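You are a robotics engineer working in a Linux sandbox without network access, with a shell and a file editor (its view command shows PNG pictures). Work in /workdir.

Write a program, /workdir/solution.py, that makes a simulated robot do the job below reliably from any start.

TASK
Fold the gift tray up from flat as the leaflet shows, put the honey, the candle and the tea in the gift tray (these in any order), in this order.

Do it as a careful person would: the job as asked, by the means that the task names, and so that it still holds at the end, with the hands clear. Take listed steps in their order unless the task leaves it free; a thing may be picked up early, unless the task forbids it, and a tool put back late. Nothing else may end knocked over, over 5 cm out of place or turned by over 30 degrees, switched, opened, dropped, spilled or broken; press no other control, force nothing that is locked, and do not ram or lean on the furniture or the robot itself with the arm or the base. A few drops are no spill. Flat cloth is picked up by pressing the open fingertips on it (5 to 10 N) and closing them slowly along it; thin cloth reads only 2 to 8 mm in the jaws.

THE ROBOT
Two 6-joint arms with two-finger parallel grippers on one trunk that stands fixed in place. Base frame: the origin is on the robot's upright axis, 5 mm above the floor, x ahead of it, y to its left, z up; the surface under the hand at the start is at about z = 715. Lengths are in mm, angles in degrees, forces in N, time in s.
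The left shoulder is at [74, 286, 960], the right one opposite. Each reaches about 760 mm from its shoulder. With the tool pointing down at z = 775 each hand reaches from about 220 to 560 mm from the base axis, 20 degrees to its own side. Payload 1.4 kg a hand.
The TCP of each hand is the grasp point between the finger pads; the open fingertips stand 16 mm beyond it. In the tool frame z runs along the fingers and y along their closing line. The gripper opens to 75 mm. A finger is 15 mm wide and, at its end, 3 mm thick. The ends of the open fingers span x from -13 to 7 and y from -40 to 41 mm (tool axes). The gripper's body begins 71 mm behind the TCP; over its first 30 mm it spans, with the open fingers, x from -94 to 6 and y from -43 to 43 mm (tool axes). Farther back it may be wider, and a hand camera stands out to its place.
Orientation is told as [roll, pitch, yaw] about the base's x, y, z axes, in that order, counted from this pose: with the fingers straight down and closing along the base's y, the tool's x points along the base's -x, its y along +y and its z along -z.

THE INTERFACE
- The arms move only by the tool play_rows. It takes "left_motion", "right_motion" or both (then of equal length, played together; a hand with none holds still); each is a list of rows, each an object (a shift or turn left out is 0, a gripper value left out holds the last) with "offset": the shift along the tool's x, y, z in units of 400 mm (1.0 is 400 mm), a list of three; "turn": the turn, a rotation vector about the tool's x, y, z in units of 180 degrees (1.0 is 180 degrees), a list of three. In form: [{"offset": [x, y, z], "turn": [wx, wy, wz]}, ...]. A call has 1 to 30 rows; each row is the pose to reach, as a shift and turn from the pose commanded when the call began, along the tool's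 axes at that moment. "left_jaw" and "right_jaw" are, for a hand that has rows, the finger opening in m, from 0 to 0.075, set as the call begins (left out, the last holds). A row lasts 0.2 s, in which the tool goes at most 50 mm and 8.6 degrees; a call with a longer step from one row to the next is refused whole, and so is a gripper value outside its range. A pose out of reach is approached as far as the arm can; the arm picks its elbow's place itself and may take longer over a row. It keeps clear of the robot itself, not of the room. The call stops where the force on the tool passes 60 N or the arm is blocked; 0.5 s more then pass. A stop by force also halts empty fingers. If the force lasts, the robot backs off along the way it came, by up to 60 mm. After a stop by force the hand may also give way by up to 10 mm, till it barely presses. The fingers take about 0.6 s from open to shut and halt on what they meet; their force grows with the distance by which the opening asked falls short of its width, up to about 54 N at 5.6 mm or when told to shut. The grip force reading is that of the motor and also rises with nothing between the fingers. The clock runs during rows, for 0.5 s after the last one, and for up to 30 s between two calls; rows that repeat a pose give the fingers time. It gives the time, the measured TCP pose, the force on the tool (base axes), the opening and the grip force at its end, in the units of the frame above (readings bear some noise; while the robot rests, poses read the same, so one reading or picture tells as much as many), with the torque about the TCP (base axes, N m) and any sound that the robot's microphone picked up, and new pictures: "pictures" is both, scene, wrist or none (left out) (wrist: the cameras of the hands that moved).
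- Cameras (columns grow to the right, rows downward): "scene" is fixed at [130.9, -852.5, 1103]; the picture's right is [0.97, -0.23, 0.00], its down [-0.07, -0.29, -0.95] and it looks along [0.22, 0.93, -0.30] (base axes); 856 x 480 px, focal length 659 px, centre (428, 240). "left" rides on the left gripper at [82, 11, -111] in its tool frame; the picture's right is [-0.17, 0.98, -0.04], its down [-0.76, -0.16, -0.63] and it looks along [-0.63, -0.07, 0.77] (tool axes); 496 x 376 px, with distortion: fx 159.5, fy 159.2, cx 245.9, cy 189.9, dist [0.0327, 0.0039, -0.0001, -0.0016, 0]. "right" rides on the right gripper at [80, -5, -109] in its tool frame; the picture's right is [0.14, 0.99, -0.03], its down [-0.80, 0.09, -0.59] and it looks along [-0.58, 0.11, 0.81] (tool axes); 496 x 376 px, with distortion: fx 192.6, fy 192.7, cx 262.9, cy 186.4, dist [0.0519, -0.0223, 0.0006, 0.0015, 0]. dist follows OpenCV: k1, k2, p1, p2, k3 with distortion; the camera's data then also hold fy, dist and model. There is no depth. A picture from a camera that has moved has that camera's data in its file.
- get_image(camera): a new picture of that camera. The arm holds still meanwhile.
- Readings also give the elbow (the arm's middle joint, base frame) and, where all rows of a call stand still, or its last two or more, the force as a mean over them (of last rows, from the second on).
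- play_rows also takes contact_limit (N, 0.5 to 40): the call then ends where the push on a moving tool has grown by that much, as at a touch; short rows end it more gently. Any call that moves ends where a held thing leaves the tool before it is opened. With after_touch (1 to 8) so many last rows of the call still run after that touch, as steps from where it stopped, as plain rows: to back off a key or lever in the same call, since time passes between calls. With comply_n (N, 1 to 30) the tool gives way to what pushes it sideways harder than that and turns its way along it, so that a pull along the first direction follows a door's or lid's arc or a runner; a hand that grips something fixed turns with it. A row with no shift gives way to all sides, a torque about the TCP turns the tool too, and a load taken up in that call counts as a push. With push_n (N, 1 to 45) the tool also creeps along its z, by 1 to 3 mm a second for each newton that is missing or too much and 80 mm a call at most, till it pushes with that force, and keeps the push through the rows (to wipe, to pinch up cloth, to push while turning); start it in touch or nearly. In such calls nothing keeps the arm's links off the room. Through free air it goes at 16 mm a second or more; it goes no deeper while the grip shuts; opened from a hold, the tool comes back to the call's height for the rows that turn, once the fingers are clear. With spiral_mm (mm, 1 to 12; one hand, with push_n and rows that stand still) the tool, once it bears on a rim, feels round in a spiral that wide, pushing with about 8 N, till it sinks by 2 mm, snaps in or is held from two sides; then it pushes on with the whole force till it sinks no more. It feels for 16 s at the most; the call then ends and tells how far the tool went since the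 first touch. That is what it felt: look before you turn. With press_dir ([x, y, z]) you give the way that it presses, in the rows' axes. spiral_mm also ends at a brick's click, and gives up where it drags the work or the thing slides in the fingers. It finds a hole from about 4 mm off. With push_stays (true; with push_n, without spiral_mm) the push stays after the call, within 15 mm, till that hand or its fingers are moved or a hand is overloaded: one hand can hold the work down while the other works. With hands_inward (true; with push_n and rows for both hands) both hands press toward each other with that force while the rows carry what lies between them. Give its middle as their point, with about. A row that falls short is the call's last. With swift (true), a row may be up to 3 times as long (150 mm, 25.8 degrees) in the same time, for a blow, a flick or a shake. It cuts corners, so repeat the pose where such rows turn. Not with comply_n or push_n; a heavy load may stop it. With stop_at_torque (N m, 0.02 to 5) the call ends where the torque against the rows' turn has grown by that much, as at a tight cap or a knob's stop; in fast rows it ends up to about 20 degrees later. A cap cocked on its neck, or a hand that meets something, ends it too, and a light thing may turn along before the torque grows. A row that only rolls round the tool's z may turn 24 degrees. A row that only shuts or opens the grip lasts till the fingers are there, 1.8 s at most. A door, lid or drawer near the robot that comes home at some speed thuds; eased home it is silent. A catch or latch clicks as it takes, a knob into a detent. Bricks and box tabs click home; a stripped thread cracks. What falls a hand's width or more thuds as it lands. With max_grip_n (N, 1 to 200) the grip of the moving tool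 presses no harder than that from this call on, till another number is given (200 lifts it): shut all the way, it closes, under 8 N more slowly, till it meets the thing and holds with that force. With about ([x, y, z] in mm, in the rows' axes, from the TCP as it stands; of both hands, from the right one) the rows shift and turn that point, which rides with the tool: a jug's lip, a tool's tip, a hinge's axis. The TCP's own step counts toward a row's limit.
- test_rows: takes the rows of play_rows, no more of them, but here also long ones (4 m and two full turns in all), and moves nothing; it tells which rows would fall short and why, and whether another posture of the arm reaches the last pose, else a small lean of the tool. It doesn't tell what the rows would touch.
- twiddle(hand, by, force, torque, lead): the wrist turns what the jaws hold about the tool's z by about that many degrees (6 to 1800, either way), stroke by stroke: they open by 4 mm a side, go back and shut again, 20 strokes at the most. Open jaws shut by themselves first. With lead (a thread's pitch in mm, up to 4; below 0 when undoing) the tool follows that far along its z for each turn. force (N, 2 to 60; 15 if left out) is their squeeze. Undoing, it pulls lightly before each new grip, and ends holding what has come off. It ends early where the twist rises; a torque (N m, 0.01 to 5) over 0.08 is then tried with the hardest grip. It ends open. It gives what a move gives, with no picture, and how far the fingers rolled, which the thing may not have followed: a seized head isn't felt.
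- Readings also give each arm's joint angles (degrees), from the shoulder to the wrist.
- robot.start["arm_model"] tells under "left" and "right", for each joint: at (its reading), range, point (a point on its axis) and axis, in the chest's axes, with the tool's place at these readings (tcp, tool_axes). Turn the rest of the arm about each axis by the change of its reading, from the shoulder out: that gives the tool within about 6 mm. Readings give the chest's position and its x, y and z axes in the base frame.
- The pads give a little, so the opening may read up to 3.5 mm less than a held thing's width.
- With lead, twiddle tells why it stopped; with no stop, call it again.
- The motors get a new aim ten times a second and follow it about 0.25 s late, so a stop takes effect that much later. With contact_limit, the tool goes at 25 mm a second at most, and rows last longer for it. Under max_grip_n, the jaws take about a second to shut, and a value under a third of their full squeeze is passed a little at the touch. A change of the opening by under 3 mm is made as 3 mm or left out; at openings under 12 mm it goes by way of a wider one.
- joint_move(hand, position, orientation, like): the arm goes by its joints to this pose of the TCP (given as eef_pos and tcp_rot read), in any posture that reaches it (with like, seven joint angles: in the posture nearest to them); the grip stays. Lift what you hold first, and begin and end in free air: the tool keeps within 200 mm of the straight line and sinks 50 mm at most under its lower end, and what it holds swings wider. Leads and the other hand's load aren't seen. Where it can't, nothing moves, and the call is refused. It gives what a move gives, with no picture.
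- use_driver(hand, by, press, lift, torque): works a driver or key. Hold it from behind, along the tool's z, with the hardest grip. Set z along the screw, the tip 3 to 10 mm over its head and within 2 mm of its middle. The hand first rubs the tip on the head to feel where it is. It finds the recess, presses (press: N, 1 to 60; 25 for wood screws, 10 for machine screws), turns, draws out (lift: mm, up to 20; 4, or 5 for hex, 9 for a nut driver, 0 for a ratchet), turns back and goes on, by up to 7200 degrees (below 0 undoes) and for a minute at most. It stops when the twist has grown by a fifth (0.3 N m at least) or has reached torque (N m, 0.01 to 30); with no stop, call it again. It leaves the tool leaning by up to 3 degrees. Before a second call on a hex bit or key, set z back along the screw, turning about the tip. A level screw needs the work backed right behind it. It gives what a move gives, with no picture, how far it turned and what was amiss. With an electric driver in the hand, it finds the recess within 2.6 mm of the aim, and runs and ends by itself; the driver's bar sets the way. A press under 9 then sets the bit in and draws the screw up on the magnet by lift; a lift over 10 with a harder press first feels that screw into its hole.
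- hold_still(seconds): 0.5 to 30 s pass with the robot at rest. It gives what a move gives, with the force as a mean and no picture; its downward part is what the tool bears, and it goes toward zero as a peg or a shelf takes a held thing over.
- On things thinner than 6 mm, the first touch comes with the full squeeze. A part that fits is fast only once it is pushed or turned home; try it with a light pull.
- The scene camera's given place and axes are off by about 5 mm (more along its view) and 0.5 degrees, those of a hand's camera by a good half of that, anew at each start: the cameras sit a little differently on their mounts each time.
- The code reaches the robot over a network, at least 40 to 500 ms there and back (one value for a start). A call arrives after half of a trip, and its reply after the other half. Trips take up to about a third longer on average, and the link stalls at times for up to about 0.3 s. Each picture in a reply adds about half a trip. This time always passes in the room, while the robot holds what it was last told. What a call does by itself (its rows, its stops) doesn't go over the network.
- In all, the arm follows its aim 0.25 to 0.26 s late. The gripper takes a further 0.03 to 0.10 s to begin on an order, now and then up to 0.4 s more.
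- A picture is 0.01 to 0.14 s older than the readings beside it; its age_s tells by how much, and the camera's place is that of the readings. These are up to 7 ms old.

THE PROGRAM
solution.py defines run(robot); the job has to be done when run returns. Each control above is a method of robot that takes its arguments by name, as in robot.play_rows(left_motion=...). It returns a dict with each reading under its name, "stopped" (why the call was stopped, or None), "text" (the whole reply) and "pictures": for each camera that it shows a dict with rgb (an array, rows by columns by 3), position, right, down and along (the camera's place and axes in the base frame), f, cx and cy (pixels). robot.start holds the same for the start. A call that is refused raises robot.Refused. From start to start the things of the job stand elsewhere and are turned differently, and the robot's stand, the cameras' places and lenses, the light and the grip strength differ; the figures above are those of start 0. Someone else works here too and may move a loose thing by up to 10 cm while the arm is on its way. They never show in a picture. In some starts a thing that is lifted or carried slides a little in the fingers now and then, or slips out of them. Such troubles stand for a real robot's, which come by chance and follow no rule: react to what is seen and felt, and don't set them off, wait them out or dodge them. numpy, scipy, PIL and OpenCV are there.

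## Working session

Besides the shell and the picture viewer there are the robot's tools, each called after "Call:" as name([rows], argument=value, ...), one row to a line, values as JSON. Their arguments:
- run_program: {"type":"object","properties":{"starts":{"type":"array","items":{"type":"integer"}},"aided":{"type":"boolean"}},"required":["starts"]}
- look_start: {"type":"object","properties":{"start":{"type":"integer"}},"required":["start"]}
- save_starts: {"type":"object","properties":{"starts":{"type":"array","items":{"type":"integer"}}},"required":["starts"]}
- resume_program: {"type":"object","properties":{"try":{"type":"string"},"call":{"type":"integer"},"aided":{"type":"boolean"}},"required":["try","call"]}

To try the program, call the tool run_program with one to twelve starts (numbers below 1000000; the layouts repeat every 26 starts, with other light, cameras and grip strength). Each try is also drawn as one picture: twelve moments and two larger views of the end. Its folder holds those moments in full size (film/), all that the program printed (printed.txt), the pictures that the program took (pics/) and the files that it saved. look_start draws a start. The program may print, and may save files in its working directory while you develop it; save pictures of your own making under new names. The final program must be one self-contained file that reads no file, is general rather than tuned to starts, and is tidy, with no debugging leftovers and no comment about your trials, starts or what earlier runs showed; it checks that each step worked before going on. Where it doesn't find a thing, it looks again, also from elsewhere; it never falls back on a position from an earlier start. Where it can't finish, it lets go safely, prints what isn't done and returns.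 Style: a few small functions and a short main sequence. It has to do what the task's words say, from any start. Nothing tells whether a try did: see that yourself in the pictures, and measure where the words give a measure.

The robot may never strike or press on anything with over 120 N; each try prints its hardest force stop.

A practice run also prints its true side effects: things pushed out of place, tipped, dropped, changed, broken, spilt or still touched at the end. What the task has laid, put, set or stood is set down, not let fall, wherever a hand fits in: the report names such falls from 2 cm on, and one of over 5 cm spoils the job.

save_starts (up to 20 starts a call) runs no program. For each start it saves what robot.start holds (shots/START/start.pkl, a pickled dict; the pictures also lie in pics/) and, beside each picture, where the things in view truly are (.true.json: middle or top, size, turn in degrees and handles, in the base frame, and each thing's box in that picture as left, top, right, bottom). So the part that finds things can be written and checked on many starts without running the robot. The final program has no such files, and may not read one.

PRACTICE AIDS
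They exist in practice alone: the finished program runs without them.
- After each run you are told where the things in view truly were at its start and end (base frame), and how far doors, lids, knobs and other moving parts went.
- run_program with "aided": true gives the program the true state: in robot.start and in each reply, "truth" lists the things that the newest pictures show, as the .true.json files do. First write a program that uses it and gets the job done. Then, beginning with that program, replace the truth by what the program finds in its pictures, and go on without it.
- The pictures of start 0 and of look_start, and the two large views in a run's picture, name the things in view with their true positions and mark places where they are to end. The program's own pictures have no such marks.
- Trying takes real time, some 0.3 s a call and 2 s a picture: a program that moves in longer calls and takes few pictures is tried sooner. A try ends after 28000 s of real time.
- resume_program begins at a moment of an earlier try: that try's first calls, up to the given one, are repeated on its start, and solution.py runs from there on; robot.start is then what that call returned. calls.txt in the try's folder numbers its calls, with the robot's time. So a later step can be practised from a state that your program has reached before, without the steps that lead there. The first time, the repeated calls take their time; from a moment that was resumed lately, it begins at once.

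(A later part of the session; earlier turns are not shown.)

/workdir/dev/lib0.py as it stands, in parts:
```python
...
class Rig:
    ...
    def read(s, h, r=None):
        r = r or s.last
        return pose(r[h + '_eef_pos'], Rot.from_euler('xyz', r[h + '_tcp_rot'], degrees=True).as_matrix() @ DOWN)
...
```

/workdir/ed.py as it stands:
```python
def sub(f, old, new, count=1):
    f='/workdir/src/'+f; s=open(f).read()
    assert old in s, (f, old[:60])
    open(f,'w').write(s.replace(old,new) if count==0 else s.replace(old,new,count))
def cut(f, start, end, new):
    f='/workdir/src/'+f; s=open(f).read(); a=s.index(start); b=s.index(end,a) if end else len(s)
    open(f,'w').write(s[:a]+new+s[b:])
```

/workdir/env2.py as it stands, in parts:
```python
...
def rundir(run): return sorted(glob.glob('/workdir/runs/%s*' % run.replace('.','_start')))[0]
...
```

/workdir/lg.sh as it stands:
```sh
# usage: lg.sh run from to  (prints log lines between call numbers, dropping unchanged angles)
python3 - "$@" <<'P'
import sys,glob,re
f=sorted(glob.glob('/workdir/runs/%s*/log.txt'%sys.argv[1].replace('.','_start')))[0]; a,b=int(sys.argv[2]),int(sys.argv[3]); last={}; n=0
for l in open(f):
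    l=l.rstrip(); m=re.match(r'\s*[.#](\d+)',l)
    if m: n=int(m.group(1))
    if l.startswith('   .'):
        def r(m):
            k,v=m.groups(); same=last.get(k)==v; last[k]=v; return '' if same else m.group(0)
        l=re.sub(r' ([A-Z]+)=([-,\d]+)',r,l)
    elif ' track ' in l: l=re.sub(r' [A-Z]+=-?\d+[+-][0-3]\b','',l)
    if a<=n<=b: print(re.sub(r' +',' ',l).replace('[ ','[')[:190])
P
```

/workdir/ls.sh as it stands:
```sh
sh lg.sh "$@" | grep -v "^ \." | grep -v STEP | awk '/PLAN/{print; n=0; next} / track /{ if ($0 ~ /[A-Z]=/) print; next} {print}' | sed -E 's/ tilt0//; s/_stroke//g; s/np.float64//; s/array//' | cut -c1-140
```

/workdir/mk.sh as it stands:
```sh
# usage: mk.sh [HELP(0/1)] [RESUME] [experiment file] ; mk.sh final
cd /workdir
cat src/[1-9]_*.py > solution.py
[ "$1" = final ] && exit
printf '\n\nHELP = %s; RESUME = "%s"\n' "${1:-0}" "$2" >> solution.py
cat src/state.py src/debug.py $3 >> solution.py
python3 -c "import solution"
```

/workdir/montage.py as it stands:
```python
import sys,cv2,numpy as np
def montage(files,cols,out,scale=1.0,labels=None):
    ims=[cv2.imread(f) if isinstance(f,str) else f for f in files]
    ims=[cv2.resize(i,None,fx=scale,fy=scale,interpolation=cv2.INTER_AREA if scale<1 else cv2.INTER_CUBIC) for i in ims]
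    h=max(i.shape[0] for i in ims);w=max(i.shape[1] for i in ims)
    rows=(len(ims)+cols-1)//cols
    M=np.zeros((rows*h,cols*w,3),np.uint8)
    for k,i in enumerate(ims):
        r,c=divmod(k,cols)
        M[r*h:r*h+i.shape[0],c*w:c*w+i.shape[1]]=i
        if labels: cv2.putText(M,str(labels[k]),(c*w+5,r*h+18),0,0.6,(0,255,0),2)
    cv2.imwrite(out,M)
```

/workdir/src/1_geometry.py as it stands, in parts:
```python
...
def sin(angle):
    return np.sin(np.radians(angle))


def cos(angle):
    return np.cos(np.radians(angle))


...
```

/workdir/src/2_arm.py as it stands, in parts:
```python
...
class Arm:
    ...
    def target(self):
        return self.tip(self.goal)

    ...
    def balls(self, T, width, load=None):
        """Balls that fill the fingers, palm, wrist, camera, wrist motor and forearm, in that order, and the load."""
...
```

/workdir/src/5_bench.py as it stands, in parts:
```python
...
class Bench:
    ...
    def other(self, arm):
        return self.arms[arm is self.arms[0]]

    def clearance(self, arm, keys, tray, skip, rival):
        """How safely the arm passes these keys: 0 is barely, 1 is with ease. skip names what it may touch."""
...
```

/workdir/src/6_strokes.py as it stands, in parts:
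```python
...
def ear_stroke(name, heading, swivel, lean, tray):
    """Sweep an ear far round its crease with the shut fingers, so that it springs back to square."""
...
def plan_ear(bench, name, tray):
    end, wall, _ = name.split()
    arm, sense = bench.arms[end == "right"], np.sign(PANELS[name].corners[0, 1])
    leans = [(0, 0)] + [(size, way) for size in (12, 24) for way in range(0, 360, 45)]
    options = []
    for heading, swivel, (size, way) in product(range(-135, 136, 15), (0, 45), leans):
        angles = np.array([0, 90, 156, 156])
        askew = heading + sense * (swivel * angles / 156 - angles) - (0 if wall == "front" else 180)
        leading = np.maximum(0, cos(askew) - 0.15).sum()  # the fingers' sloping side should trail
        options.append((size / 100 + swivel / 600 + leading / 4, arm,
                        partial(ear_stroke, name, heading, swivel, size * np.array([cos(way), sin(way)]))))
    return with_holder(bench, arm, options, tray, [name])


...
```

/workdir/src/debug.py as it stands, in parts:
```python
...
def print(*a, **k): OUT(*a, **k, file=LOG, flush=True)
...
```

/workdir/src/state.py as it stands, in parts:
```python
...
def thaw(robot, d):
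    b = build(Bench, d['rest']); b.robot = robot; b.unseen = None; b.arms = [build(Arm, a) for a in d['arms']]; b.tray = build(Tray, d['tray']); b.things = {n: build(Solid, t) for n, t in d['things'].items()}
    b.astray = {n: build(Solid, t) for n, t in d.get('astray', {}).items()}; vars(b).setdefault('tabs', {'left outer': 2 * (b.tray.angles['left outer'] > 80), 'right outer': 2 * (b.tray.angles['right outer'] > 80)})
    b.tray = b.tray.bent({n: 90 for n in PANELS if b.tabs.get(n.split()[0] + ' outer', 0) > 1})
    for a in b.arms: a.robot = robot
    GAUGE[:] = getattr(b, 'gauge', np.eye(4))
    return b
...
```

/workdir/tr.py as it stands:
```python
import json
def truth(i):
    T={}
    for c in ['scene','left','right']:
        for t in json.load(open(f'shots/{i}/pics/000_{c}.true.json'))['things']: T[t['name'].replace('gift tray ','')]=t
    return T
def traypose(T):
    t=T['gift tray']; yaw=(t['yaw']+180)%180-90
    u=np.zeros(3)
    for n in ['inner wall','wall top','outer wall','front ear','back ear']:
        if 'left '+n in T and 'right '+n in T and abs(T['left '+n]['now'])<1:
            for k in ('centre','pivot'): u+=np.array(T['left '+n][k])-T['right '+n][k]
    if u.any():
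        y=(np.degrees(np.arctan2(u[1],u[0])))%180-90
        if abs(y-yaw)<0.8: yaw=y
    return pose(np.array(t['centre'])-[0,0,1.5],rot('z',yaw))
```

Call:
run_program(starts=[2], aided=true)

```text
start 2: the program ran to its end; ended at 745 s after 321 calls; force stops 0; side effects: none; picture: runs/063_start2/film.png
truly, at the start (base frame, mm): gift tray middle [343.0, -14.0, 728.0], turned -92.0 degrees; honey middle [445.0, 285.0, 755.0], turned 118.0 degrees; gift tray inside top [347.0, -14.0, 729.0], turned -92.0 degrees; candle middle [506.0, -313.0, 760.0], turned -24.0 degrees; tea middle [322.0, -303.0, 766.0], turned -93.0 degrees; gift tray front wall middle [250.0, -11.0, 728.0], turned to 0.0 degrees (shut 90.0, open 0.0); gift tray left front ear middle [255.0, 118.0, 728.0], turned to 0.0 degrees (shut 90.0, open 0.0); gift tray left outer wall middle [347.0, 116.0, 728.0], turned to 0.0 degrees (shut 90.0, open 0.0); gift tray left wall top middle [347.0, 146.0, 728.0], turned to 0.0 degrees (shut 90.0, open 0.0); gift tray left inner wall middle [348.0, 175.0, 728.0], turned to 0.0 degrees (shut 90.0, open 0.0); gift tray right inner wall middle [338.0, -203.0, 728.0], turned to 0.0 degrees (shut 90.0, open 0.0); gift tray right wall top middle [339.0, -174.0, 728.0], turned to 0.0 degrees (shut 90.0, open 0.0); gift tray back wall middle [436.0, -17.0, 728.0], turned to 0.0 degrees (shut 90.0, open 0.0); gift tray left back ear middle [438.0, 113.0, 728.0], turned to 0.0 degrees (shut 90.0, open 0.0); gift tray right outer wall middle [339.0, -144.0, 728.0], turned to 0.0 degrees (shut 90.0, open 0.0); gift tray right front ear middle [248.0, -141.0, 728.0], turned to 0.0 degrees (shut 90.0, open 0.0)
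truly, at the end (base frame, mm): gift tray middle [384.0, -11.0, 728.0], turned -80.0 degrees; honey middle [445.0, 285.0, 755.0], turned 118.0 degrees; gift tray inside top [387.0, -11.0, 729.0], turned -80.0 degrees; candle middle [506.0, -313.0, 760.0], turned -24.0 degrees; tea middle [322.0, -303.0, 766.0], turned -93.0 degrees; gift tray left inner wall middle [349.0, 175.0, 730.0], turned to 0.2 degrees (shut 90.0, open 0.0); gift tray right front ear middle [324.0, -149.0, 752.0], turned to -32.7 degrees (shut 90.0, open 0.0); gift tray left wall top middle [355.0, 146.0, 728.0], turned to 1.3 degrees (shut 90.0, open 0.0); gift tray right inner wall middle [418.0, -197.0, 729.0], turned to -0.0 degrees (shut 90.0, open 0.0); gift tray right wall top middle [412.0, -169.0, 729.0], turned to 0.0 degrees (shut 90.0, open 0.0); gift tray left back ear middle [426.0, 128.0, 753.0], turned to 1.4 degrees (shut 90.0, open 0.0); gift tray left outer wall middle [360.0, 117.0, 728.0], turned to 0.6 degrees (shut 90.0, open 0.0); gift tray left front ear middle [327.0, 83.0, 754.0], turned to 84.6 degrees (shut 90.0, open 0.0); gift tray right outer wall middle [407.0, -139.0, 728.0], turned to 0.9 degrees (shut 90.0, open 0.0); gift tray right back ear middle [483.0, -123.0, 753.0], turned to -20.2 degrees (shut 90.0, open 0.0); gift tray front wall middle [317.0, -24.0, 754.0], turned to 87.3 degrees (shut 90.0, open 0.0)
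truly, parts that move: gift tray front wall turns from 90 (shut) to 0 (open) degrees: 0 at the start, 0 to 155.6 on the way, 87.3 at the end; gift tray left front ear turns from 90 (shut) to 0 (open) degrees: 0 at the start, -62.3 to 152.7 on the way, 84.6 at the end; gift tray left outer wall turns from 90 (shut) to 0 (open) degrees: 0 at the start, -6.5 to 0.6 on the way, 0.6 at the end; gift tray left wall top turns from 90 (shut) to 0 (open) degrees: 0 at the start, 0 to 5.4 on the way, 1.3 at the end; gift tray left inner wall turns from 90 (shut) to 0 (open) degrees: 0 at the start, 0 to 0.2 on the way, 0.2 at the end; gift tray right inner wall turns from 90 (shut) to 0 (open) degrees: 0 at the start, 0 to 0 on the way, -0 at the end; gift tray right wall top turns from 90 (shut) to 0 (open) degrees: 0 at the start, 0 to 0 on the way, 0 at the end; gift tray back wall turns from 90 (shut) to 0 (open) degrees: 0 at the start, 0 to 150.1 on the way, 88.3 at the end
Not done: could not fold the left back ear; the steps after it are left undone.
END calls 321 time 745.2 cpu 73
```

```bash
cd /workdir; sh ls.sh 063 39 2000
```

```text
cal 13 rms 0.65
cal 14 rms 0.71
cal 14 rms 0.71
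error [-1.5 -0.4 0.5 1.1 -0.2 -2.7 0.2 -2.3 -1.7 0.2 -1.3 0.2 1.9 1.8 -2.7 0.4 -0.1 -0.2]
error [0.8 -0.1 0.1 -1.8 -0.4 0.2 -0.2 2.3 1.7 0.1 -0.9 0.1 0.3 2.4 -4.3 -0.1 0.2 0.1]
#43 survey (343,-14,-2) d[-1.2 7.8 5. ] 1.6 1
 honey (445,285,118) d[-7.9 -0.8 1.7] size[0. 0. 3.3] r-1.1 yaw0
 candle (506,-313,-24) d[7.4 2.9 -0.5] size[0. 0. -2.1] r-0.3 yaw0
 tea (322,-303,-93) d[8.9 -2.2 0.9] size[-1.3 -2.7 1.9] r0.0 yaw1
#43 t80 PLAN 1.0 r wall ['back wall', 0, -90, 0, 40]
#62 t130 PLAN 1.0 l wall ['back wall', -35, 90, 0, 40]
#79 t171 PLAN 1.0 l wall ['back wall', 0, 90, 0, 40]
#96 t209 PLAN 1.0 l grip ['back wall', -35, 90, 0]
#111 t240 PLAN 1.0 l wall ['front wall', 35, -90, 0, 32]
#130 track (384,-13,-2) d[0.9 2.7 0.5] 1.6 FW=20-6 BW=79+4
#130 t278 PLAN 1.0 l wall ['front wall', 35, -90, 0, 32]
#132 track (384,-13,-2) d[-0.4 -0.8 2.1] 1.2 FW=20-5
#147 track (383,-13,-2) d[1.2 2.8 0. ] 1.7 BW=79+4
#147 t314 PLAN 1.0 l wall ['front wall', 70, -90, 0, 32]
#164 t350 PLAN 1.0 l wall ['front wall', 70, -90, 0, 32]
#181 t387 PLAN 1.0 l grip ['front wall', 0, -90, 0]
#196 t435 PLAN 0.4 l hold [] + 1.0 r crease ['front wall', (-85.0), 90, -20, 22]
#223 t486 PLAN 0.7 r hold [] + 0.8 l crease ['back wall', (-85.0), 90, -10, 22]
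#253 t545 PLAN 0.8 r hold [] + 1.0 l ear ['left front ear', -75, 0, ([8.5, 8.5])]
#263 t574 PLAN 1.0 r hold [] + 1.0 l ear ['left front ear', 60, 45, ([0., 0.])]
#272 track (384,-12,10) d[0.8 0.5 -0.3] 1.4 BW=88+4
#272 t596 PLAN 0.8 r hold [] + 1.0 l ear ['left back ear', -105, 0, ([12., 0.])]
#281 t624 PLAN 1.0 r hold [] + 1.0 l ear ['left back ear', -105, 0, ([8.5, 8.5])]
#290 track (384,-11,10) d[1.2 2.5 1.2] 1.5 RFE=-32+4
#290 t651 PLAN 1.0 r hold [] + 1.0 l ear ['left back ear', -105, 0, ([8.5, 8.5])]
#292 track (384,-11,10) d[2.5 0. 1.2] 1.5 RFE=-32+4
#299 track (384,-11,10) d[1.2 2.9 1.5] 1.5 RFE=-32+5
#299 t679 PLAN 1.0 r hold [] + 1.0 l ear ['left back ear', -105, 0, ([8.5, 8.5])]
#301 track (384,-11,10) d[2.2 -0.1 1.6] 1.8 RFE=-32+5
#308 track (384,-11,10) d[0.6 2.3 1.7] 1.6 RFE=-32+6
#308 t706 PLAN 1.0 r hold [] + 1.0 l ear ['left back ear', -105, 0, ([8.5, 8.5])]
#310 track (384,-11,10) d[1.9 -0.3 1.6] 1.6 FW=87+4 RFE=-32+6
#317 track (383,-11,10) d[1.4 2.2 1.8] 1.6 RFE=-32+7
Not done: could not fold the left back ear; the steps after it are left undone.
END calls 321 time 745.2 cpu 73
```

```bash
cd /workdir && sh lg.sh 063 43 181 | grep -E "PLAN|F \[[-0-9]+ [-0-9]+ [123][0-9]\]" | cut -c1-110; sh lg.sh 063 253 299 | cut -c1-140
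```

```text
#43 t80 PLAN 1.0 r wall_stroke ['back wall', 0, -90, 0, 40]
 .52 r [89 3 2] err [1 3 3] F [-5 -2 35] w 74.8 g 0.1 (343,-14,-2)
 .53 r [90 5 7] err [5 5 8] F [5 0 29] w 69.2 g 8.8 (345,-14,-2)
 .54 r [91 7 8] err [7 7 9] F [-1 -2 28] w 69.2 g 8.1 (345,-14,-2)
 .55 r [88 4 2] err [3 4 3] F [-1 -1 32] w 69.2 g 8.0 (345,-14,-2)
 .57 r [77 2 26] err [2 3 4] F [3 0 27] w 61.4 g 13.4 (345,-14,-2) BW=55
 .58 r [93 2 3] err [5 2 2] F [-2 -3 11] w 74.8 g 0.0 (344,-14,-2) BW=26
#62 t130 PLAN 1.0 l wall_stroke ['back wall', -35, 90, 0, 40]
 .71 l [80 33 -2] err [0 -2 -1] F [-2 -1 34] w 74.3 g 0.1 (341,-16,-2)
 .72 l [83 30 5] err [5 -5 6] F [0 -2 28] w 72.0 g 15.3 (342,-16,-2)
 .74 l [62 30 17] err [-1 -6 -1] F [3 -1 28] w 49.0 g 9.2 (342,-16,-2) BW=90
 .75 l [84 33 2] err [5 -2 1] F [-1 0 13] w 74.8 g 0.1 (342,-16,-2) BW=47
#79 t171 PLAN 1.0 l wall_stroke ['back wall', 0, 90, 0, 40]
 .88 l [67 -5 -2] err [1 -5 -1] F [-3 1 34] w 74.8 g 0.0 (342,-16,-2)
 .89 l [68 -6 4] err [3 -6 5] F [2 0 28] w 71.1 g 7.1 (343,-16,-2) BW=48
 .91 l [40 -5 12] err [-14 -5 -10] F [1 0 26] w 24.2 g 8.8 (343,-16,-2) BW=139 LBE=-10 RBE=-10
 .92 l [70 -1 1] err [3 -1 0] F [-2 2 11] w 74.5 g 0.1 (343,-16,-2) BW=79
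#96 t209 PLAN 1.0 l grip_stroke ['back wall', -35, 90, 0]
#111 t240 PLAN 1.0 l wall_stroke ['front wall', 35, -90, 0, 32]
 .120 l [-89 32 -3] err [-1 -3 -2] F [2 -2 32] w 74.5 g 0.1 (386,-13,-2)
 .121 l [-86 31 -2] err [-2 -4 -1] F [-4 -1 30] w 68.5 g 0.2 (384,-13,-2)
 .122 l [-88 33 -2] err [-3 -2 -2] F [-1 -1 30] w 68.5 g 0.1 (384,-13,-2)
 .123 l [-87 31 -1] err [-2 -4 0] F [4 -4 30] w 66.5 g 10.9 (384,-13,-2)
 .125 l [-76 30 20] err [3 -5 2] F [-2 0 33] w 61.9 g 13.5 (384,-13,-2) FW=44
#130 t278 PLAN 1.0 l wall_stroke ['front wall', 35, -90, 0, 32]
 .139 l [-87 33 -3] err [-3 -2 -2] F [4 -1 32] w 74.3 g 0.0 (384,-13,-2)
 .140 l [-84 33 -3] err [-2 -2 -2] F [1 0 29] w 69.2 g 12.9 (383,-13,-2)
 .142 l [-69 31 18] err [5 -4 -1] F [-1 -1 33] w 56.4 g 7.7 (383,-13,-2) FW=65
#147 t314 PLAN 1.0 l wall_stroke ['front wall', 70, -90, 0, 32]
 .156 l [-82 69 -3] err [-4 -1 -2] F [2 -1 31] w 74.5 g 0.0 (383,-13,-2)
 .157 l [-77 70 -3] err [-1 0 -2] F [1 0 29] w 66.7 g 10.0 (383,-13,-2)
 .159 l [-59 67 16] err [6 -3 0] F [1 -1 32] w 45.5 g 9.6 (383,-13,-2) FW=87
#164 t350 PLAN 1.0 l wall_stroke ['front wall', 70, -90, 0, 32]
 .173 l [-70 68 -2] err [-2 -2 -1] F [3 -2 35] w 74.5 g 0.1 (383,-13,-2)
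 .174 l [-67 69 -2] err [-1 -2 -1] F [1 0 31] w 68.1 g 8.3 (382,-13,-2)
 .176 l [-39 65 11] err [19 -5 -8] F [0 0 30] w 23.0 g 8.9 (382,-13,-2) FW=135 LFE=-2 RFE=-2
#181 t387 PLAN 1.0 l grip_stroke ['front wall', 0, -90, 0]
#253 track (384,-12,10) d[1.3 0.1 -0.4] 1.2 tilt0
#253 t545 STEP left front ear
#253 t545 PLAN 0.8 r hold_stroke [] + 1.0 l ear_stroke ['left front ear', -75, 0, array([8.5, 8.5])]
 .254 l [-112 128 84] err [-1 0 -2] F [2 -2 0] w 0.0 g 42.3 (384,-12,10)
#255 track (384,-12,10) d[0. -2.8 -0.7] 0.9 tilt0
 .256 l [-112 130 84] err [0 1 -2] F [-1 2 0] w 0.0 g 42.8 (384,-12,10)
 .257 l [-113 131 14] err [-2 2 -2] F [1 1 2] w 0.0 g 41.6 (384,-12,10)
 .259 l [-60 118 38] err [-19 60 23] F [-1 13 9] w 0.0 g 42.3 (384,-12,10) FW=116 LFE=5 LO=-1 LT=1
 .260 l [-52 127 34] err [-28 -11 9] F [-2 -6 2] w 0.0 g 42.1 (384,-12,10) FW=117
 .261 l [-25 139 90] err [0 2 1] F [-1 0 -2] w 0.0 g 42.4 (384,-12,10) FW=91 LFE=-4
 .262 l [-33 82 130] err [0 2 0] F [2 0 -1] w 0.0 g 43.1 (384,-12,10)
#263 track (384,-12,10) d[0.4 -0.5 -0. ] 1.1 tilt0
#263 t574 STEP left front ear
#263 t574 PLAN 1.0 r hold_stroke [] + 1.0 l ear_stroke ['left front ear', 60, 45, array([0., 0.])]
 .264 l [-102 148 83] err [0 1 -1] F [1 -2 -1] w 0.0 g 41.9 (384,-12,10)
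#265 track (384,-12,10) d[3.4 -0.8 -0.5] 1.9 tilt0
 .266 l [-102 147 84] err [-1 1 -1] F [-2 2 0] w 0.0 g 42.3 (384,-12,10)
 .267 l [-104 148 13] err [-3 1 -2] F [1 0 1] w 0.0 g 42.1 (384,-12,10)
 .268 l [-42 66 14] err [-2 6 -1] F [-1 3 1] w 0.0 g 41.7 (384,-12,10) FW=89 LFE=152
 .269 l [-23 120 22] err [-2 1 -3] F [2 -2 -2] w 0.0 g 42.7 (384,-12,10) FW=87 LFE=84
 .270 l [-21 121 89] err [-1 1 -1] F [0 0 -1] w 0.0 g 42.1 (384,-12,10)
 .271 l [-34 82 130] err [-1 2 0] F [-1 1 -1] w 0.0 g 42.2 (384,-12,10)
#272 track (384,-12,10) d[0.8 0.5 -0.3] 1.4 tilt0 BW=88+4
#272 t596 STEP left back ear
#272 t596 PLAN 0.8 r hold_stroke [] + 1.0 l ear_stroke ['left back ear', -105, 0, array([12., 0.])]
 .273 l [96 141 82] err [-1 1 -2] F [-5 2 0] w 0.0 g 42.0 (384,-12,10)
#274 track (384,-12,10) d[1.5 1.6 0.1] 1.3 tilt0
 .275 l [97 140 81] err [-2 2 -3] F [-5 2 0] w 0.0 g 42.3 (384,-12,10)
 .276 l [96 139 11] err [-3 1 -2] F [0 0 1] w 0.0 g 41.9 (384,-12,10)
 .277 l [55 102 29] err [19 41 13] F [2 8 5] w 0.0 g 42.0 (384,-12,10) BW=117 LBE=9 LO=-3 LT=2
 .278 l [56 114 32] err [30 -26 5] F [5 -5 -1] w 0.0 g 41.9 (384,-11,10) BW=115 LBE=8 LO=-2
 .279 l [27 142 91] err [1 2 -1] F [1 0 -1] w 0.0 g 42.6 (384,-11,10) BW=88 LBE=2
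 .280 l [32 83 128] err [-2 3 -2] F [-4 3 -1] w 0.0 g 42.1 (384,-11,10)
#281 track (384,-11,10) d[1.3 2.5 0.6] 1.4 tilt0
#281 t624 STEP left back ear
#281 t624 PLAN 1.0 r hold_stroke [] + 1.0 l ear_stroke ['left back ear', -105, 0, array([8.5, 8.5])]
 .282 l [86 150 83] err [0 1 -1] F [2 -2 -1] w 0.0 g 42.3 (384,-11,10)
#283 track (384,-11,10) d[2.1 -0.1 1. ] 1.3 tilt0
 .284 l [87 149 82] err [-1 0 -1] F [-3 2 0] w 0.0 g 42.3 (384,-11,10)
 .285 l [86 149 10] err [-2 0 -3] F [1 0 1] w 0.0 g 42.4 (384,-11,10)
 .286 l [44 151 33] err [4 91 16] F [1 17 10] w 0.0 g 42.2 (384,-11,10) BW=104 LBE=21 LO=-4 LT=3 RO=1
 .287 l [45 152 31] err [20 16 4] F [5 0 -1] w 0.0 g 42.0 (384,-11,10) BW=102 LO=-3
 .288 l [28 141 91] err [2 5 -1] F [0 0 -2] w 0.0 g 42.3 (384,-11,10) BW=88 LBE=1 LT=1
 .289 l [33 83 128] err [-1 2 -2] F [-4 3 0] w 0.0 g 42.8 (384,-11,10)
#290 track (384,-11,10) d[1.2 2.5 1.2] 1.5 tilt0 RFE=-32+4
#290 t651 STEP left back ear
#290 t651 PLAN 1.0 r hold_stroke [] + 1.0 l ear_stroke ['left back ear', -105, 0, array([8.5, 8.5])]
 .291 l [87 150 82] err [0 1 -2] F [4 -2 -1] w 0.0 g 42.5 (384,-11,10)
#292 track (384,-11,10) d[2.5 0. 1.2] 1.5 tilt0 RFE=-32+4
 .293 l [87 149 82] err [-1 1 -1] F [-2 2 0] w 0.0 g 42.8 (384,-11,10)
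 .294 l [85 148 11] err [-3 0 -2] F [0 0 1] w 0.0 g 42.3 (384,-11,10)
 .295 l [43 152 31] err [4 92 15] F [1 18 10] w 0.0 g 42.2 (384,-11,10) BW=107 LBE=21 LO=-5 LT=4
 .296 l [44 153 30] err [19 17 3] F [5 1 0] w 0.0 g 42.0 (384,-11,10) BW=105 LO=-4 LT=3
 .297 l [27 141 91] err [1 5 -1] F [0 1 -1] w 0.0 g 42.0 (384,-11,10) BW=88 LBE=1 LT=1
 .298 l [31 82 129] err [-2 2 -1] F [-5 3 -2] w 0.0 g 42.7 (384,-11,10)
#299 track (384,-11,10) d[1.2 2.9 1.5] 1.5 tilt0 RFE=-32+5
#299 t679 STEP left back ear
#299 t679 PLAN 1.0 r hold_stroke [] + 1.0 l ear_stroke ['left back ear', -105, 0, array([8.5, 8.5])]
```

```bash
cd /workdir && sh lg.sh 063 205 252 | grep -vE " (8|9)[0-9]\] err" | cut -c1-140; grep -h "ear_stroke" runs/057*/log.txt | cut -c1-120; cat env2.py; cat c9.py
```

```text
 .205 l [2 54 3] err [2 -1 -1] F [3 -3 30] w 0.0 g 38.2 (384,-12,10)
 .206 l [1 53 3] err [1 -2 -1] F [1 1 30] w 0.0 g 38.5 (384,-12,10)
#208 track (384,-12,10) d[0.5 2.2 -0.3] 1.2 tilt0
 .210 r [-77 -85 33] err [-4 0 -2] F [0 0 1] w 65.1 g 0.1 (384,-12,10)
 .211 r [-59 -85 33] err [-3 0 -1] F [-5 0 0] w 36.1 g 0.0 (384,-12,10) FW=82
 .212 r [-34 -85 28] err [7 0 -4] F [-7 0 0] w 36.1 g 0.8 (384,-12,10) FW=113
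 .213 r [-28 -85 26] err [4 0 -6] F [-8 1 3] w 36.3 g 1.7 (384,-12,10) FW=122
 .214 r [-21 -85 22] err [4 0 -7] F [-7 -1 7] w 36.3 g 2.5 (384,-12,10) FW=135
 .215 r [-18 -84 20] err [1 1 -2] F [-4 1 14] w 36.8 g 3.6 (384,-12,10) FW=139 LFE=-7 RFE=-7
 .216 r [-10 -84 14] err [4 1 -1] F [-5 0 34] w 36.3 g 2.5 (384,-12,10) FW=155 LFE=-61 RFE=-61
 .217 r [-13 -85 12] err [3 0 -6] F [0 -1 4] w 36.6 g 2.5 (384,-12,10) LFE=-62 RFE=-62
 .218 r [-35 -84 28] err [-3 1 -2] F [4 1 0] w 36.1 g 0.7 (384,-12,10) FW=115 LFE=-32 RFE=-32
 .219 r [-58 -84 33] err [-2 1 -1] F [4 1 -1] w 36.1 g 0.1 (384,-12,10) FW=91
 .220 r [-76 -86 32] err [-2 -1 -2] F [3 0 -2] w 65.1 g 0.0 (384,-12,10)
 .222 r [-74 -29 128] err [0 -1 -2] F [1 0 -2] w 0.0 g 41.9 (384,-12,10)
#223 track (384,-12,10) d[2.8 1.5 -0.3] 1.2 tilt0
#223 t486 STEP back wall
#223 t486 PLAN 0.7 r hold_stroke [] + 0.8 l crease_stroke ['back wall', np.float64(-85.0), 90, -10, 22]
 .224 l [4 52 6] err [5 -2 1] F [-1 1 -2] w 0.0 g 38.5 (384,-12,10)
 .226 l [-27 359 199] err [-1 0 0] F [0 -1 -2] w 0.0 g 38.4 (384,-12,10)
#228 track (384,-12,10) d[3.4 -1.2 0.1] 0.7 tilt0
 .230 r [-28 -55 11] err [-3 0 -3] F [1 0 2] w 0.0 g 42.4 (384,-12,10)
 .231 r [-27 -55 11] err [-2 0 -2] F [-3 2 1] w 0.0 g 42.2 (384,-12,10)
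 .232 r [-24 -55 14] err [1 0 1] F [-4 0 1] w 0.0 g 42.1 (384,-12,10)
 .233 r [-25 -54 15] err [0 1 1] F [2 -1 -2] w 0.0 g 41.9 (384,-12,10)
 .234 r [-27 -54 4] err [-2 1 0] F [-1 0 2] w 0.0 g 42.5 (384,-12,10)
 .235 r [-26 -54 5] err [-1 1 1] F [0 0 36] w 0.0 g 41.9 (384,-12,10)
 .236 r [-27 -53 5] err [-2 2 1] F [-3 -3 37] w 0.0 g 42.3 (384,-12,10)
#238 track (384,-12,10) d[0.5 -1. -0.4] 0.9 tilt0
 .240 l [71 88 29] err [-2 3 -4] F [2 1 1] w 64.9 g 0.1 (384,-12,10)
 .241 l [55 91 29] err [-1 5 -4] F [3 -2 -2] w 35.9 g 0.1 (384,-12,10) BW=90
 .242 l [36 89 24] err [-6 4 -7] F [6 -2 -2] w 36.1 g 1.2 (384,-12,10) BW=120
 .243 l [30 88 20] err [-3 3 -10] F [7 -2 -1] w 36.3 g 2.6 (384,-12,10) BW=131
 .244 l [27 88 19] err [3 3 -8] F [9 -1 2] w 36.6 g 4.3 (384,-12,10) BW=134
 .245 l [25 88 16] err [6 3 -5] F [7 -1 11] w 36.8 g 5.5 (384,-12,10) BW=138 LBE=-6 RBE=-6
 .246 l [20 86 10] err [6 1 -4] F [7 -2 29] w 36.6 g 4.4 (384,-12,10) BW=150 LBE=-41 RBE=-41
 .247 l [23 88 14] err [8 3 -3] F [8 -1 1] w 36.6 g 3.9 (384,-12,10) BW=147 LBE=-36 RBE=-36
 .248 l [36 89 29] err [5 4 0] F [1 1 -3] w 36.1 g 0.1 (384,-12,10) BW=115 LBE=-20 RBE=-20
 .249 l [57 87 33] err [1 2 0] F [-2 2 1] w 35.9 g 0.1 (384,-12,10) BW=88
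 .250 l [74 86 32] err [1 1 -1] F [-4 2 1] w 64.9 g 0.1 (384,-12,10)
 .252 l [32 2 128] err [-1 2 -2] F [-3 4 -1] w 0.0 g 42.7 (384,-12,10)
#247 t550 PLAN 1.0 r hold_stroke [] + 1.0 l ear_stroke ['left front ear', 75, 45, array([ 0., 12.])]
#269 t601 PLAN 0.4 r hold_stroke [] + 1.0 l ear_stroke ['left back ear', 75, 0, array([12.,  0.])]
#289 t650 PLAN 1.0 l hold_stroke [] + 1.0 r ear_stroke ['right front ear', -60, 0, array([ 8.5, -8.5])]
#311 t702 PLAN 1.0 l hold_stroke [] + 1.0 r ear_stroke ['right back ear', -30, 0, array([0., 0.])]
import glob, json, pickle, sys, time, os
for f in sorted(glob.glob('/workdir/src/[1-8]_*.py')): exec(compile(open(f).read(), f, 'exec'))
np.set_printoptions(precision=1, suppress=True, linewidth=220)
from montage import montage
def rot(a,d): return np.eye(3)['xyz'.index(a)]*d
exec(open('tr.py').read())
def shot(i): return pickle.load(open(f'shots/{i}/start.pkl','rb'))
class Fake:
    def __init__(s, start): s.start = start
def overlay(view, picture, shapes):
    im = cv2.undistort(np.ascontiguousarray(picture['rgb'][..., ::-1]), view.K, np.float64(picture.get('dist', [0]*5)))
    for S, c in shapes:
        m = S if isinstance(S, np.ndarray) else view.draw(S)
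        cv2.drawContours(im, cv2.findContours(np.uint8(m > .5), cv2.RETR_LIST, 1)[0], -1, c, 1)
    return im
def colours(v): return np.uint8(np.clip(np.dstack([v.bright, v.green + v.yellow + .3*v.bright, v.red + v.yellow + .3*v.bright]), 0, 1) * 255 * (1 - .6 * v.hidden[..., None]) + 30 * v.hidden[..., None])
exec(open('/workdir/src/state.py').read())
class Replay:
    def __init__(s, picture): s.picture = picture; s.Refused = Setback
    def get_image(s, camera): return {'pictures': {camera: s.picture}}
def rundir(run): return sorted(glob.glob('/workdir/runs/%s*' % run.replace('.','_start')))[0]
def records(run):
    d = rundir(run); R = pickle.load(open(d + '/record.pkl', 'rb'))
    for r in R: r['dir'] = d
    return {r['n']: r for r in R}
def revive(r):
    p = dict(r['picture'], rgb=cv2.imread(r['dir'] + '/v%04d.png' % r['n'])[..., ::-1].copy())
    b = thaw(Replay(p), r['state']); return b, b.arms[r['camera'] == 'right'], p
def drawn(b, v, p, extra=()):
    return overlay(v, p, [(v.hidden, (255, 0, 0)), (b.tray.shapes(v.T[:3, 3]), (0, 255, 0))] + [([(t.corners(), 1)], (0, 255, 255)) for t in b.things.values()] + list(extra))
exec(open('env2.py').read())
out=pickle.load(open('starts.pkl','rb'))
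Bench.recover=lambda s:None
def item(t,n):
    h=np.array(t['size'])/2; T=pose(t['centre'],(0,0,t['yaw']))
    return Solid(T,h) if n=='tea' else Solid(T,(0,0,h[2]),h[0])
def P(T): return '(%d,%d,%d)'%(T[0,3],T[1,3],bearing(T[:3,0]))
def perform(b,plan,name=None):
    if name is None:
        s=plan[0][2]; goal=s.args[1 if s.func is grip_stroke else 0][-1]; print(s.func.__name__[0]+'>'+P(goal),'%.1f'%ease(plan) if ease(plan)<.9 else '',end=' '); b.tray=b.tray.moved(goal); return
    e=ease(plan); s=plan[-1][2]; f=s.func; a=b.tray.angles
    if e<0.4: print(''.join(w[0] for w in name.split())+f.__name__[0]+':%.1f'%e,end=' ')
    if f is wall_stroke: a[name]={0:24,24:40,40:72}[a[name]]
    if f is ear_stroke: a[name]=83; a[PANELS[name].parent]-=2
    if f is crease_stroke: a[name]=89; a.update(dict.fromkeys(family(name)[1:],-25))
    if f is nudge_stroke: a[family(name)[1]]=30
    if f is end_stroke: a.update(dict.fromkeys(family(name),90)); b.arms[0].clicks+=2
for i in eval(sys.argv[1]):
    t0=time.time(); b=Bench(Fake(shot(i))); b.robot.Refused=Setback; T=truth(i); b.tray=Tray(traypose(T)); b.things={n:item(T[n],n) for n in GRIPS}; b.things['leaflet']=out[i][2]
    ahead = level(b.things["leaflet"].T)[:3, 0]; on_table = np.vstack([b.tray.rim()] + [thing.corners() for thing in b.things.values()]); b.brink = np.r_[ahead, -(on_table @ ahead).min()]
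    print(i,P(b.tray.T),end=' '); fold_tray(b)
    for _ in GRIPS if len(sys.argv)>2 else ():
        name = max((name for name in GRIPS if not in_tray(b, name)), key=lambda name: plan_pick(b, name)[0])
        c,arm,s=plan_pick(b,name); held=s(b.tray)[-1]; b.things.pop(name); c2,_,s2=plan_put(b,arm,held); b.things[name]=held.load.moved(s2(b.tray)[3].T@held.load.T)
        min(c,c2)<.5 and print('|',name[0],arm.name[0],'%.1f/%.1f'%(c,c2),s.args[3],end=' ')
    print('%ds'%(time.time()-t0),flush=True)
```

```bash
cd /workdir && sh lg.sh 063 176 197 | cut -c1-140; cat > e1.py <<'E'
exec(open('env2.py').read())
run,n=sys.argv[1].split(':'); name=sys.argv[2]
d,_,T=pickle.load(open(rundir(run)+'/s%s.pkl'%n,'rb')); b=thaw(None,d); arm=b.arms['right' in name]; o=b.other(arm)
print(arm.limits.T)
for swivel in (0,45):
  for heading in range(-135,136,15):
    best=None
    for size,way in [(0, 0)] + [(size, way) for size in (12, 24) for way in range(0, 360, 45)]:
        b.why=None
        c=b.clearance(arm,ear_stroke(name,heading,swivel,size*np.array([cos(way),sin(way)]),b.tray),b.tray,[name],o.balls(o.target(),0))
        if best is None or c-size/100>best[0]: best=(c-size/100,c,size,way,b.why and np.array(b.why))
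    print(swivel,heading,'%.1f'%best[1],best[2:4],best[4])
E
python3 e1.py 063:272 'left back ear'
```

```text
 .176 l [-39 65 11] err [19 -5 -8] F [0 0 30] w 23.0 g 8.9 (382,-13,-2) FW=135 LFE=-2 RFE=-2
 .177 l [-69 68 2] err [-1 -2 1] F [0 -2 8] w 74.5 g 0.1 (382,-13,-2) FW=75 LFE=-1 RFE=-1
 .178 l [-69 68 2] err [-1 -2 1] F [-1 1 -1] w 74.8 g 0.0 (382,-13,-2)
 .179 l [-65 70 83] err [2 0 2] F [0 0 -2] w 74.8 g 0.0 (382,-13,-2)
 .180 l [-35 3 128] err [-2 3 -2] F [-3 3 0] w 0.0 g 42.3 (382,-13,-2)
#181 track (382,-13,-2) d[1.5 3.4 -0.9] 1.8 tilt0
#181 t387 STEP front wall
#181 t387 PLAN 1.0 l grip_stroke ['front wall', 0, -90, 0]
 .182 l [-80 0 98] err [0 0 -3] F [2 -4 0] w 44.6 g 0.0 (382,-13,-2)
#183 track (382,-13,-2) d[1.7 -0.4 -0.2] 1.5 tilt0
 .184 l [-81 2 98] err [-1 2 -2] F [-2 4 0] w 44.6 g 0.1 (382,-13,-2)
 .185 l [-73 1 36] err [-1 1 -3] F [0 -1 1] w 44.6 g 0.0 (382,-13,-2)
 .186 l [-70 2 36] err [1 2 -2] F [0 1 -1] w 44.6 g 0.0 (382,-13,-2)
 .187 l [-72 1 36] err [0 0 -2] F [1 0 -1] w 44.6 g 0.0 (382,-13,-2)
 .188 l [-72 0 37] err [0 0 -1] F [0 0 -1] w 44.6 g 0.0 (382,-13,-2)
 .189 l [-71 0 40] err [0 0 2] F [0 0 0] w 2.3 g 18.4 (382,-13,-2) FW=81
 .190 l [-68 -12 40] err [2 -1 2] F [0 3 1] w 2.3 g 17.9 (384,-12,10) FW=80
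 .191 l [-69 -10 40] err [1 1 2] F [-3 4 1] w 50.4 g 0.0 (384,-12,10) FW=75
 .192 l [-69 -11 31] err [1 0 1] F [1 0 1] w 30.4 g 0.0 (384,-12,10)
 .193 l [-68 -11 72] err [2 1 3] F [-1 0 -2] w 30.4 g 0.1 (384,-12,10)
 .194 l [-68 -10 72] err [2 1 3] F [0 -1 -1] w 0.0 g 38.5 (384,-12,10)
 .195 l [-2 33 127] err [-2 3 -3] F [-4 3 -1] w 0.0 g 38.2 (384,-12,10)
#196 track (384,-12,10) d[1.1 1.5 -0.2] 1.2 tilt0
#196 t435 PLAN 0.4 l hold_stroke [] + 1.0 r crease_stroke ['front wall', np.float64(-85.0), 90, -20, 22]
 .197 l [0 57 93] err [0 2 -3] F [2 -2 -1] w 0.0 g 38.6 (384,-12,10)
[[-148.  -88.   25.  -88.    2. -118.]
 [ 173.  118.  175.   88.  178.  118.]]
0 -135 1.0 (24, 45) [ 1.   1.4  6.2  5.8  2.4  1.7 17.9 20.   2.1  1.1]
0 -120 1.0 (12, 0) [ 1.   2.1  6.5  6.   1.2  4.2 15.7 17.1  4.1  1.3]
0 -105 1.0 (12, 0) [ 1.   1.8  7.4  6.   1.5  3.9 15.8 16.9  3.8  1.4]
0 -90 1.0 (12, 0) [ 1.   1.5  7.6  6.   1.5  3.1 15.6 17.   4.1  1.2]
0 -75 1.0 (12, 0) [ 1.   1.2  6.8  5.9  1.4  2.3 15.9 17.3  4.5  1.2]
0 -60 1.0 (12, 45) [ 1.   2.8  5.2  6.   2.5  2.4 17.4 18.6  4.   1.2]
0 -45 1.0 (12, 45) [ 1.   2.6  4.4  6.   3.3  1.7 18.5 19.   4.8  1.3]
0 -30 0.9 (0, 0) [ 1.   3.3  3.2  6.1  3.2  2.4 18.5 18.8  5.5  0.9]
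0 -15 1.0 (0, 0) [ 1.   3.4  3.   6.1  3.5  2.1 19.2 19.8  5.4  1.5]
0 0 1.0 (0, 0) [ 1.   3.5  3.3  6.2  2.8  2.1 19.4 20.5  5.1  1.6]
0 15 1.0 (0, 0) [ 1.   3.7  3.8  6.1  1.6  2.2 17.8 21.3  4.3  1.4]
0 30 1.0 (12, 135) [ 1.   5.4  3.5  5.7  1.3  3.3 17.1 22.4  2.4  1.2]
0 45 0.3 (12, 90) [ 1.   3.9  5.4  5.6  0.3  2.6 17.1 21.4  1.   0.5]
0 60 0.3 (12, 45) [ 1.   2.2  7.6  5.4  0.4  2.5 16.4 19.4  0.8  0.3]
0 75 0.3 (12, 45) [ 1.   0.3  7.7  5.4  1.1  3.1 16.3 18.5  0.6  1.1]
0 90 -6.1 (24, 45) None
0 105 -8.1 (24, 45) None
0 120 -10.2 (24, 45) None
0 135 -12.3 (24, 45) None
45 -135 1.0 (12, 0) [ 1.   2.2  7.5  6.1  1.5  2.7 15.6 17.   4.2  1.3]
45 -120 1.0 (12, 0) [ 1.   2.1  7.3  6.   1.4  4.4 15.9 17.3  3.9  1.2]
45 -105 1.0 (12, 0) [ 1.   1.8  6.2  6.   1.8  3.8 16.6 17.6  3.9  1.2]
45 -90 1.0 (12, 0) [ 1.   1.5  5.3  6.   2.7  3.  17.7 18.   4.1  1.3]
45 -75 1.0 (12, 0) [ 1.   1.2  4.7  5.9  3.7  2.3 19.1 18.9  4.5  1.2]
45 -60 1.0 (0, 0) [ 1.   3.4  3.1  6.1  3.5  3.1 19.2 19.8  5.4  1.1]
45 -45 1.0 (0, 0) [ 1.   3.4  3.1  6.2  2.8  2.6 19.4 20.5  5.7  1.5]
45 -30 1.0 (0, 0) [ 1.   3.4  3.4  6.1  1.6  2.4 17.8 21.3  5.4  1.4]
45 -15 1.0 (12, 135) [ 1.   5.4  2.8  5.7  1.3  3.1 17.1 22.4  4.6  1.3]
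45 0 0.4 (24, 180) [ 1.   3.1  2.3  5.   1.5  3.8 14.3 20.   5.3  0.4]
45 15 0.3 (12, 45) [ 1.   2.2  6.4  5.4  0.4  1.2 16.4 19.4  2.1  0.3]
45 30 0.3 (12, 45) [ 1.   0.3  7.4  5.4  0.8  1.3 16.3 18.5  1.5  1.1]
45 45 -6.1 (24, 45) None
45 60 -8.1 (24, 45) None
45 75 -10.2 (24, 45) None
45 90 -12.3 (12, 90) None
45 105 -12.3 (12, 0) None
45 120 -12.3 (12, 90) None
45 135 -12.1 (24, 90) None
```

```bash
cd /workdir && python3 - <<'E'
from ed import *
sub('6_strokes.py','product(range(-135, 136, 15), (0, 45), leans)','product(arm.side * np.arange(0, 136, 15), (0, 45), leans)')
sub('6_strokes.py','np.array([0, 90, 156, 156])','np.array([0, 30, 156, 156])')
E
sh mk.sh 0
```

```text
(no output)
```

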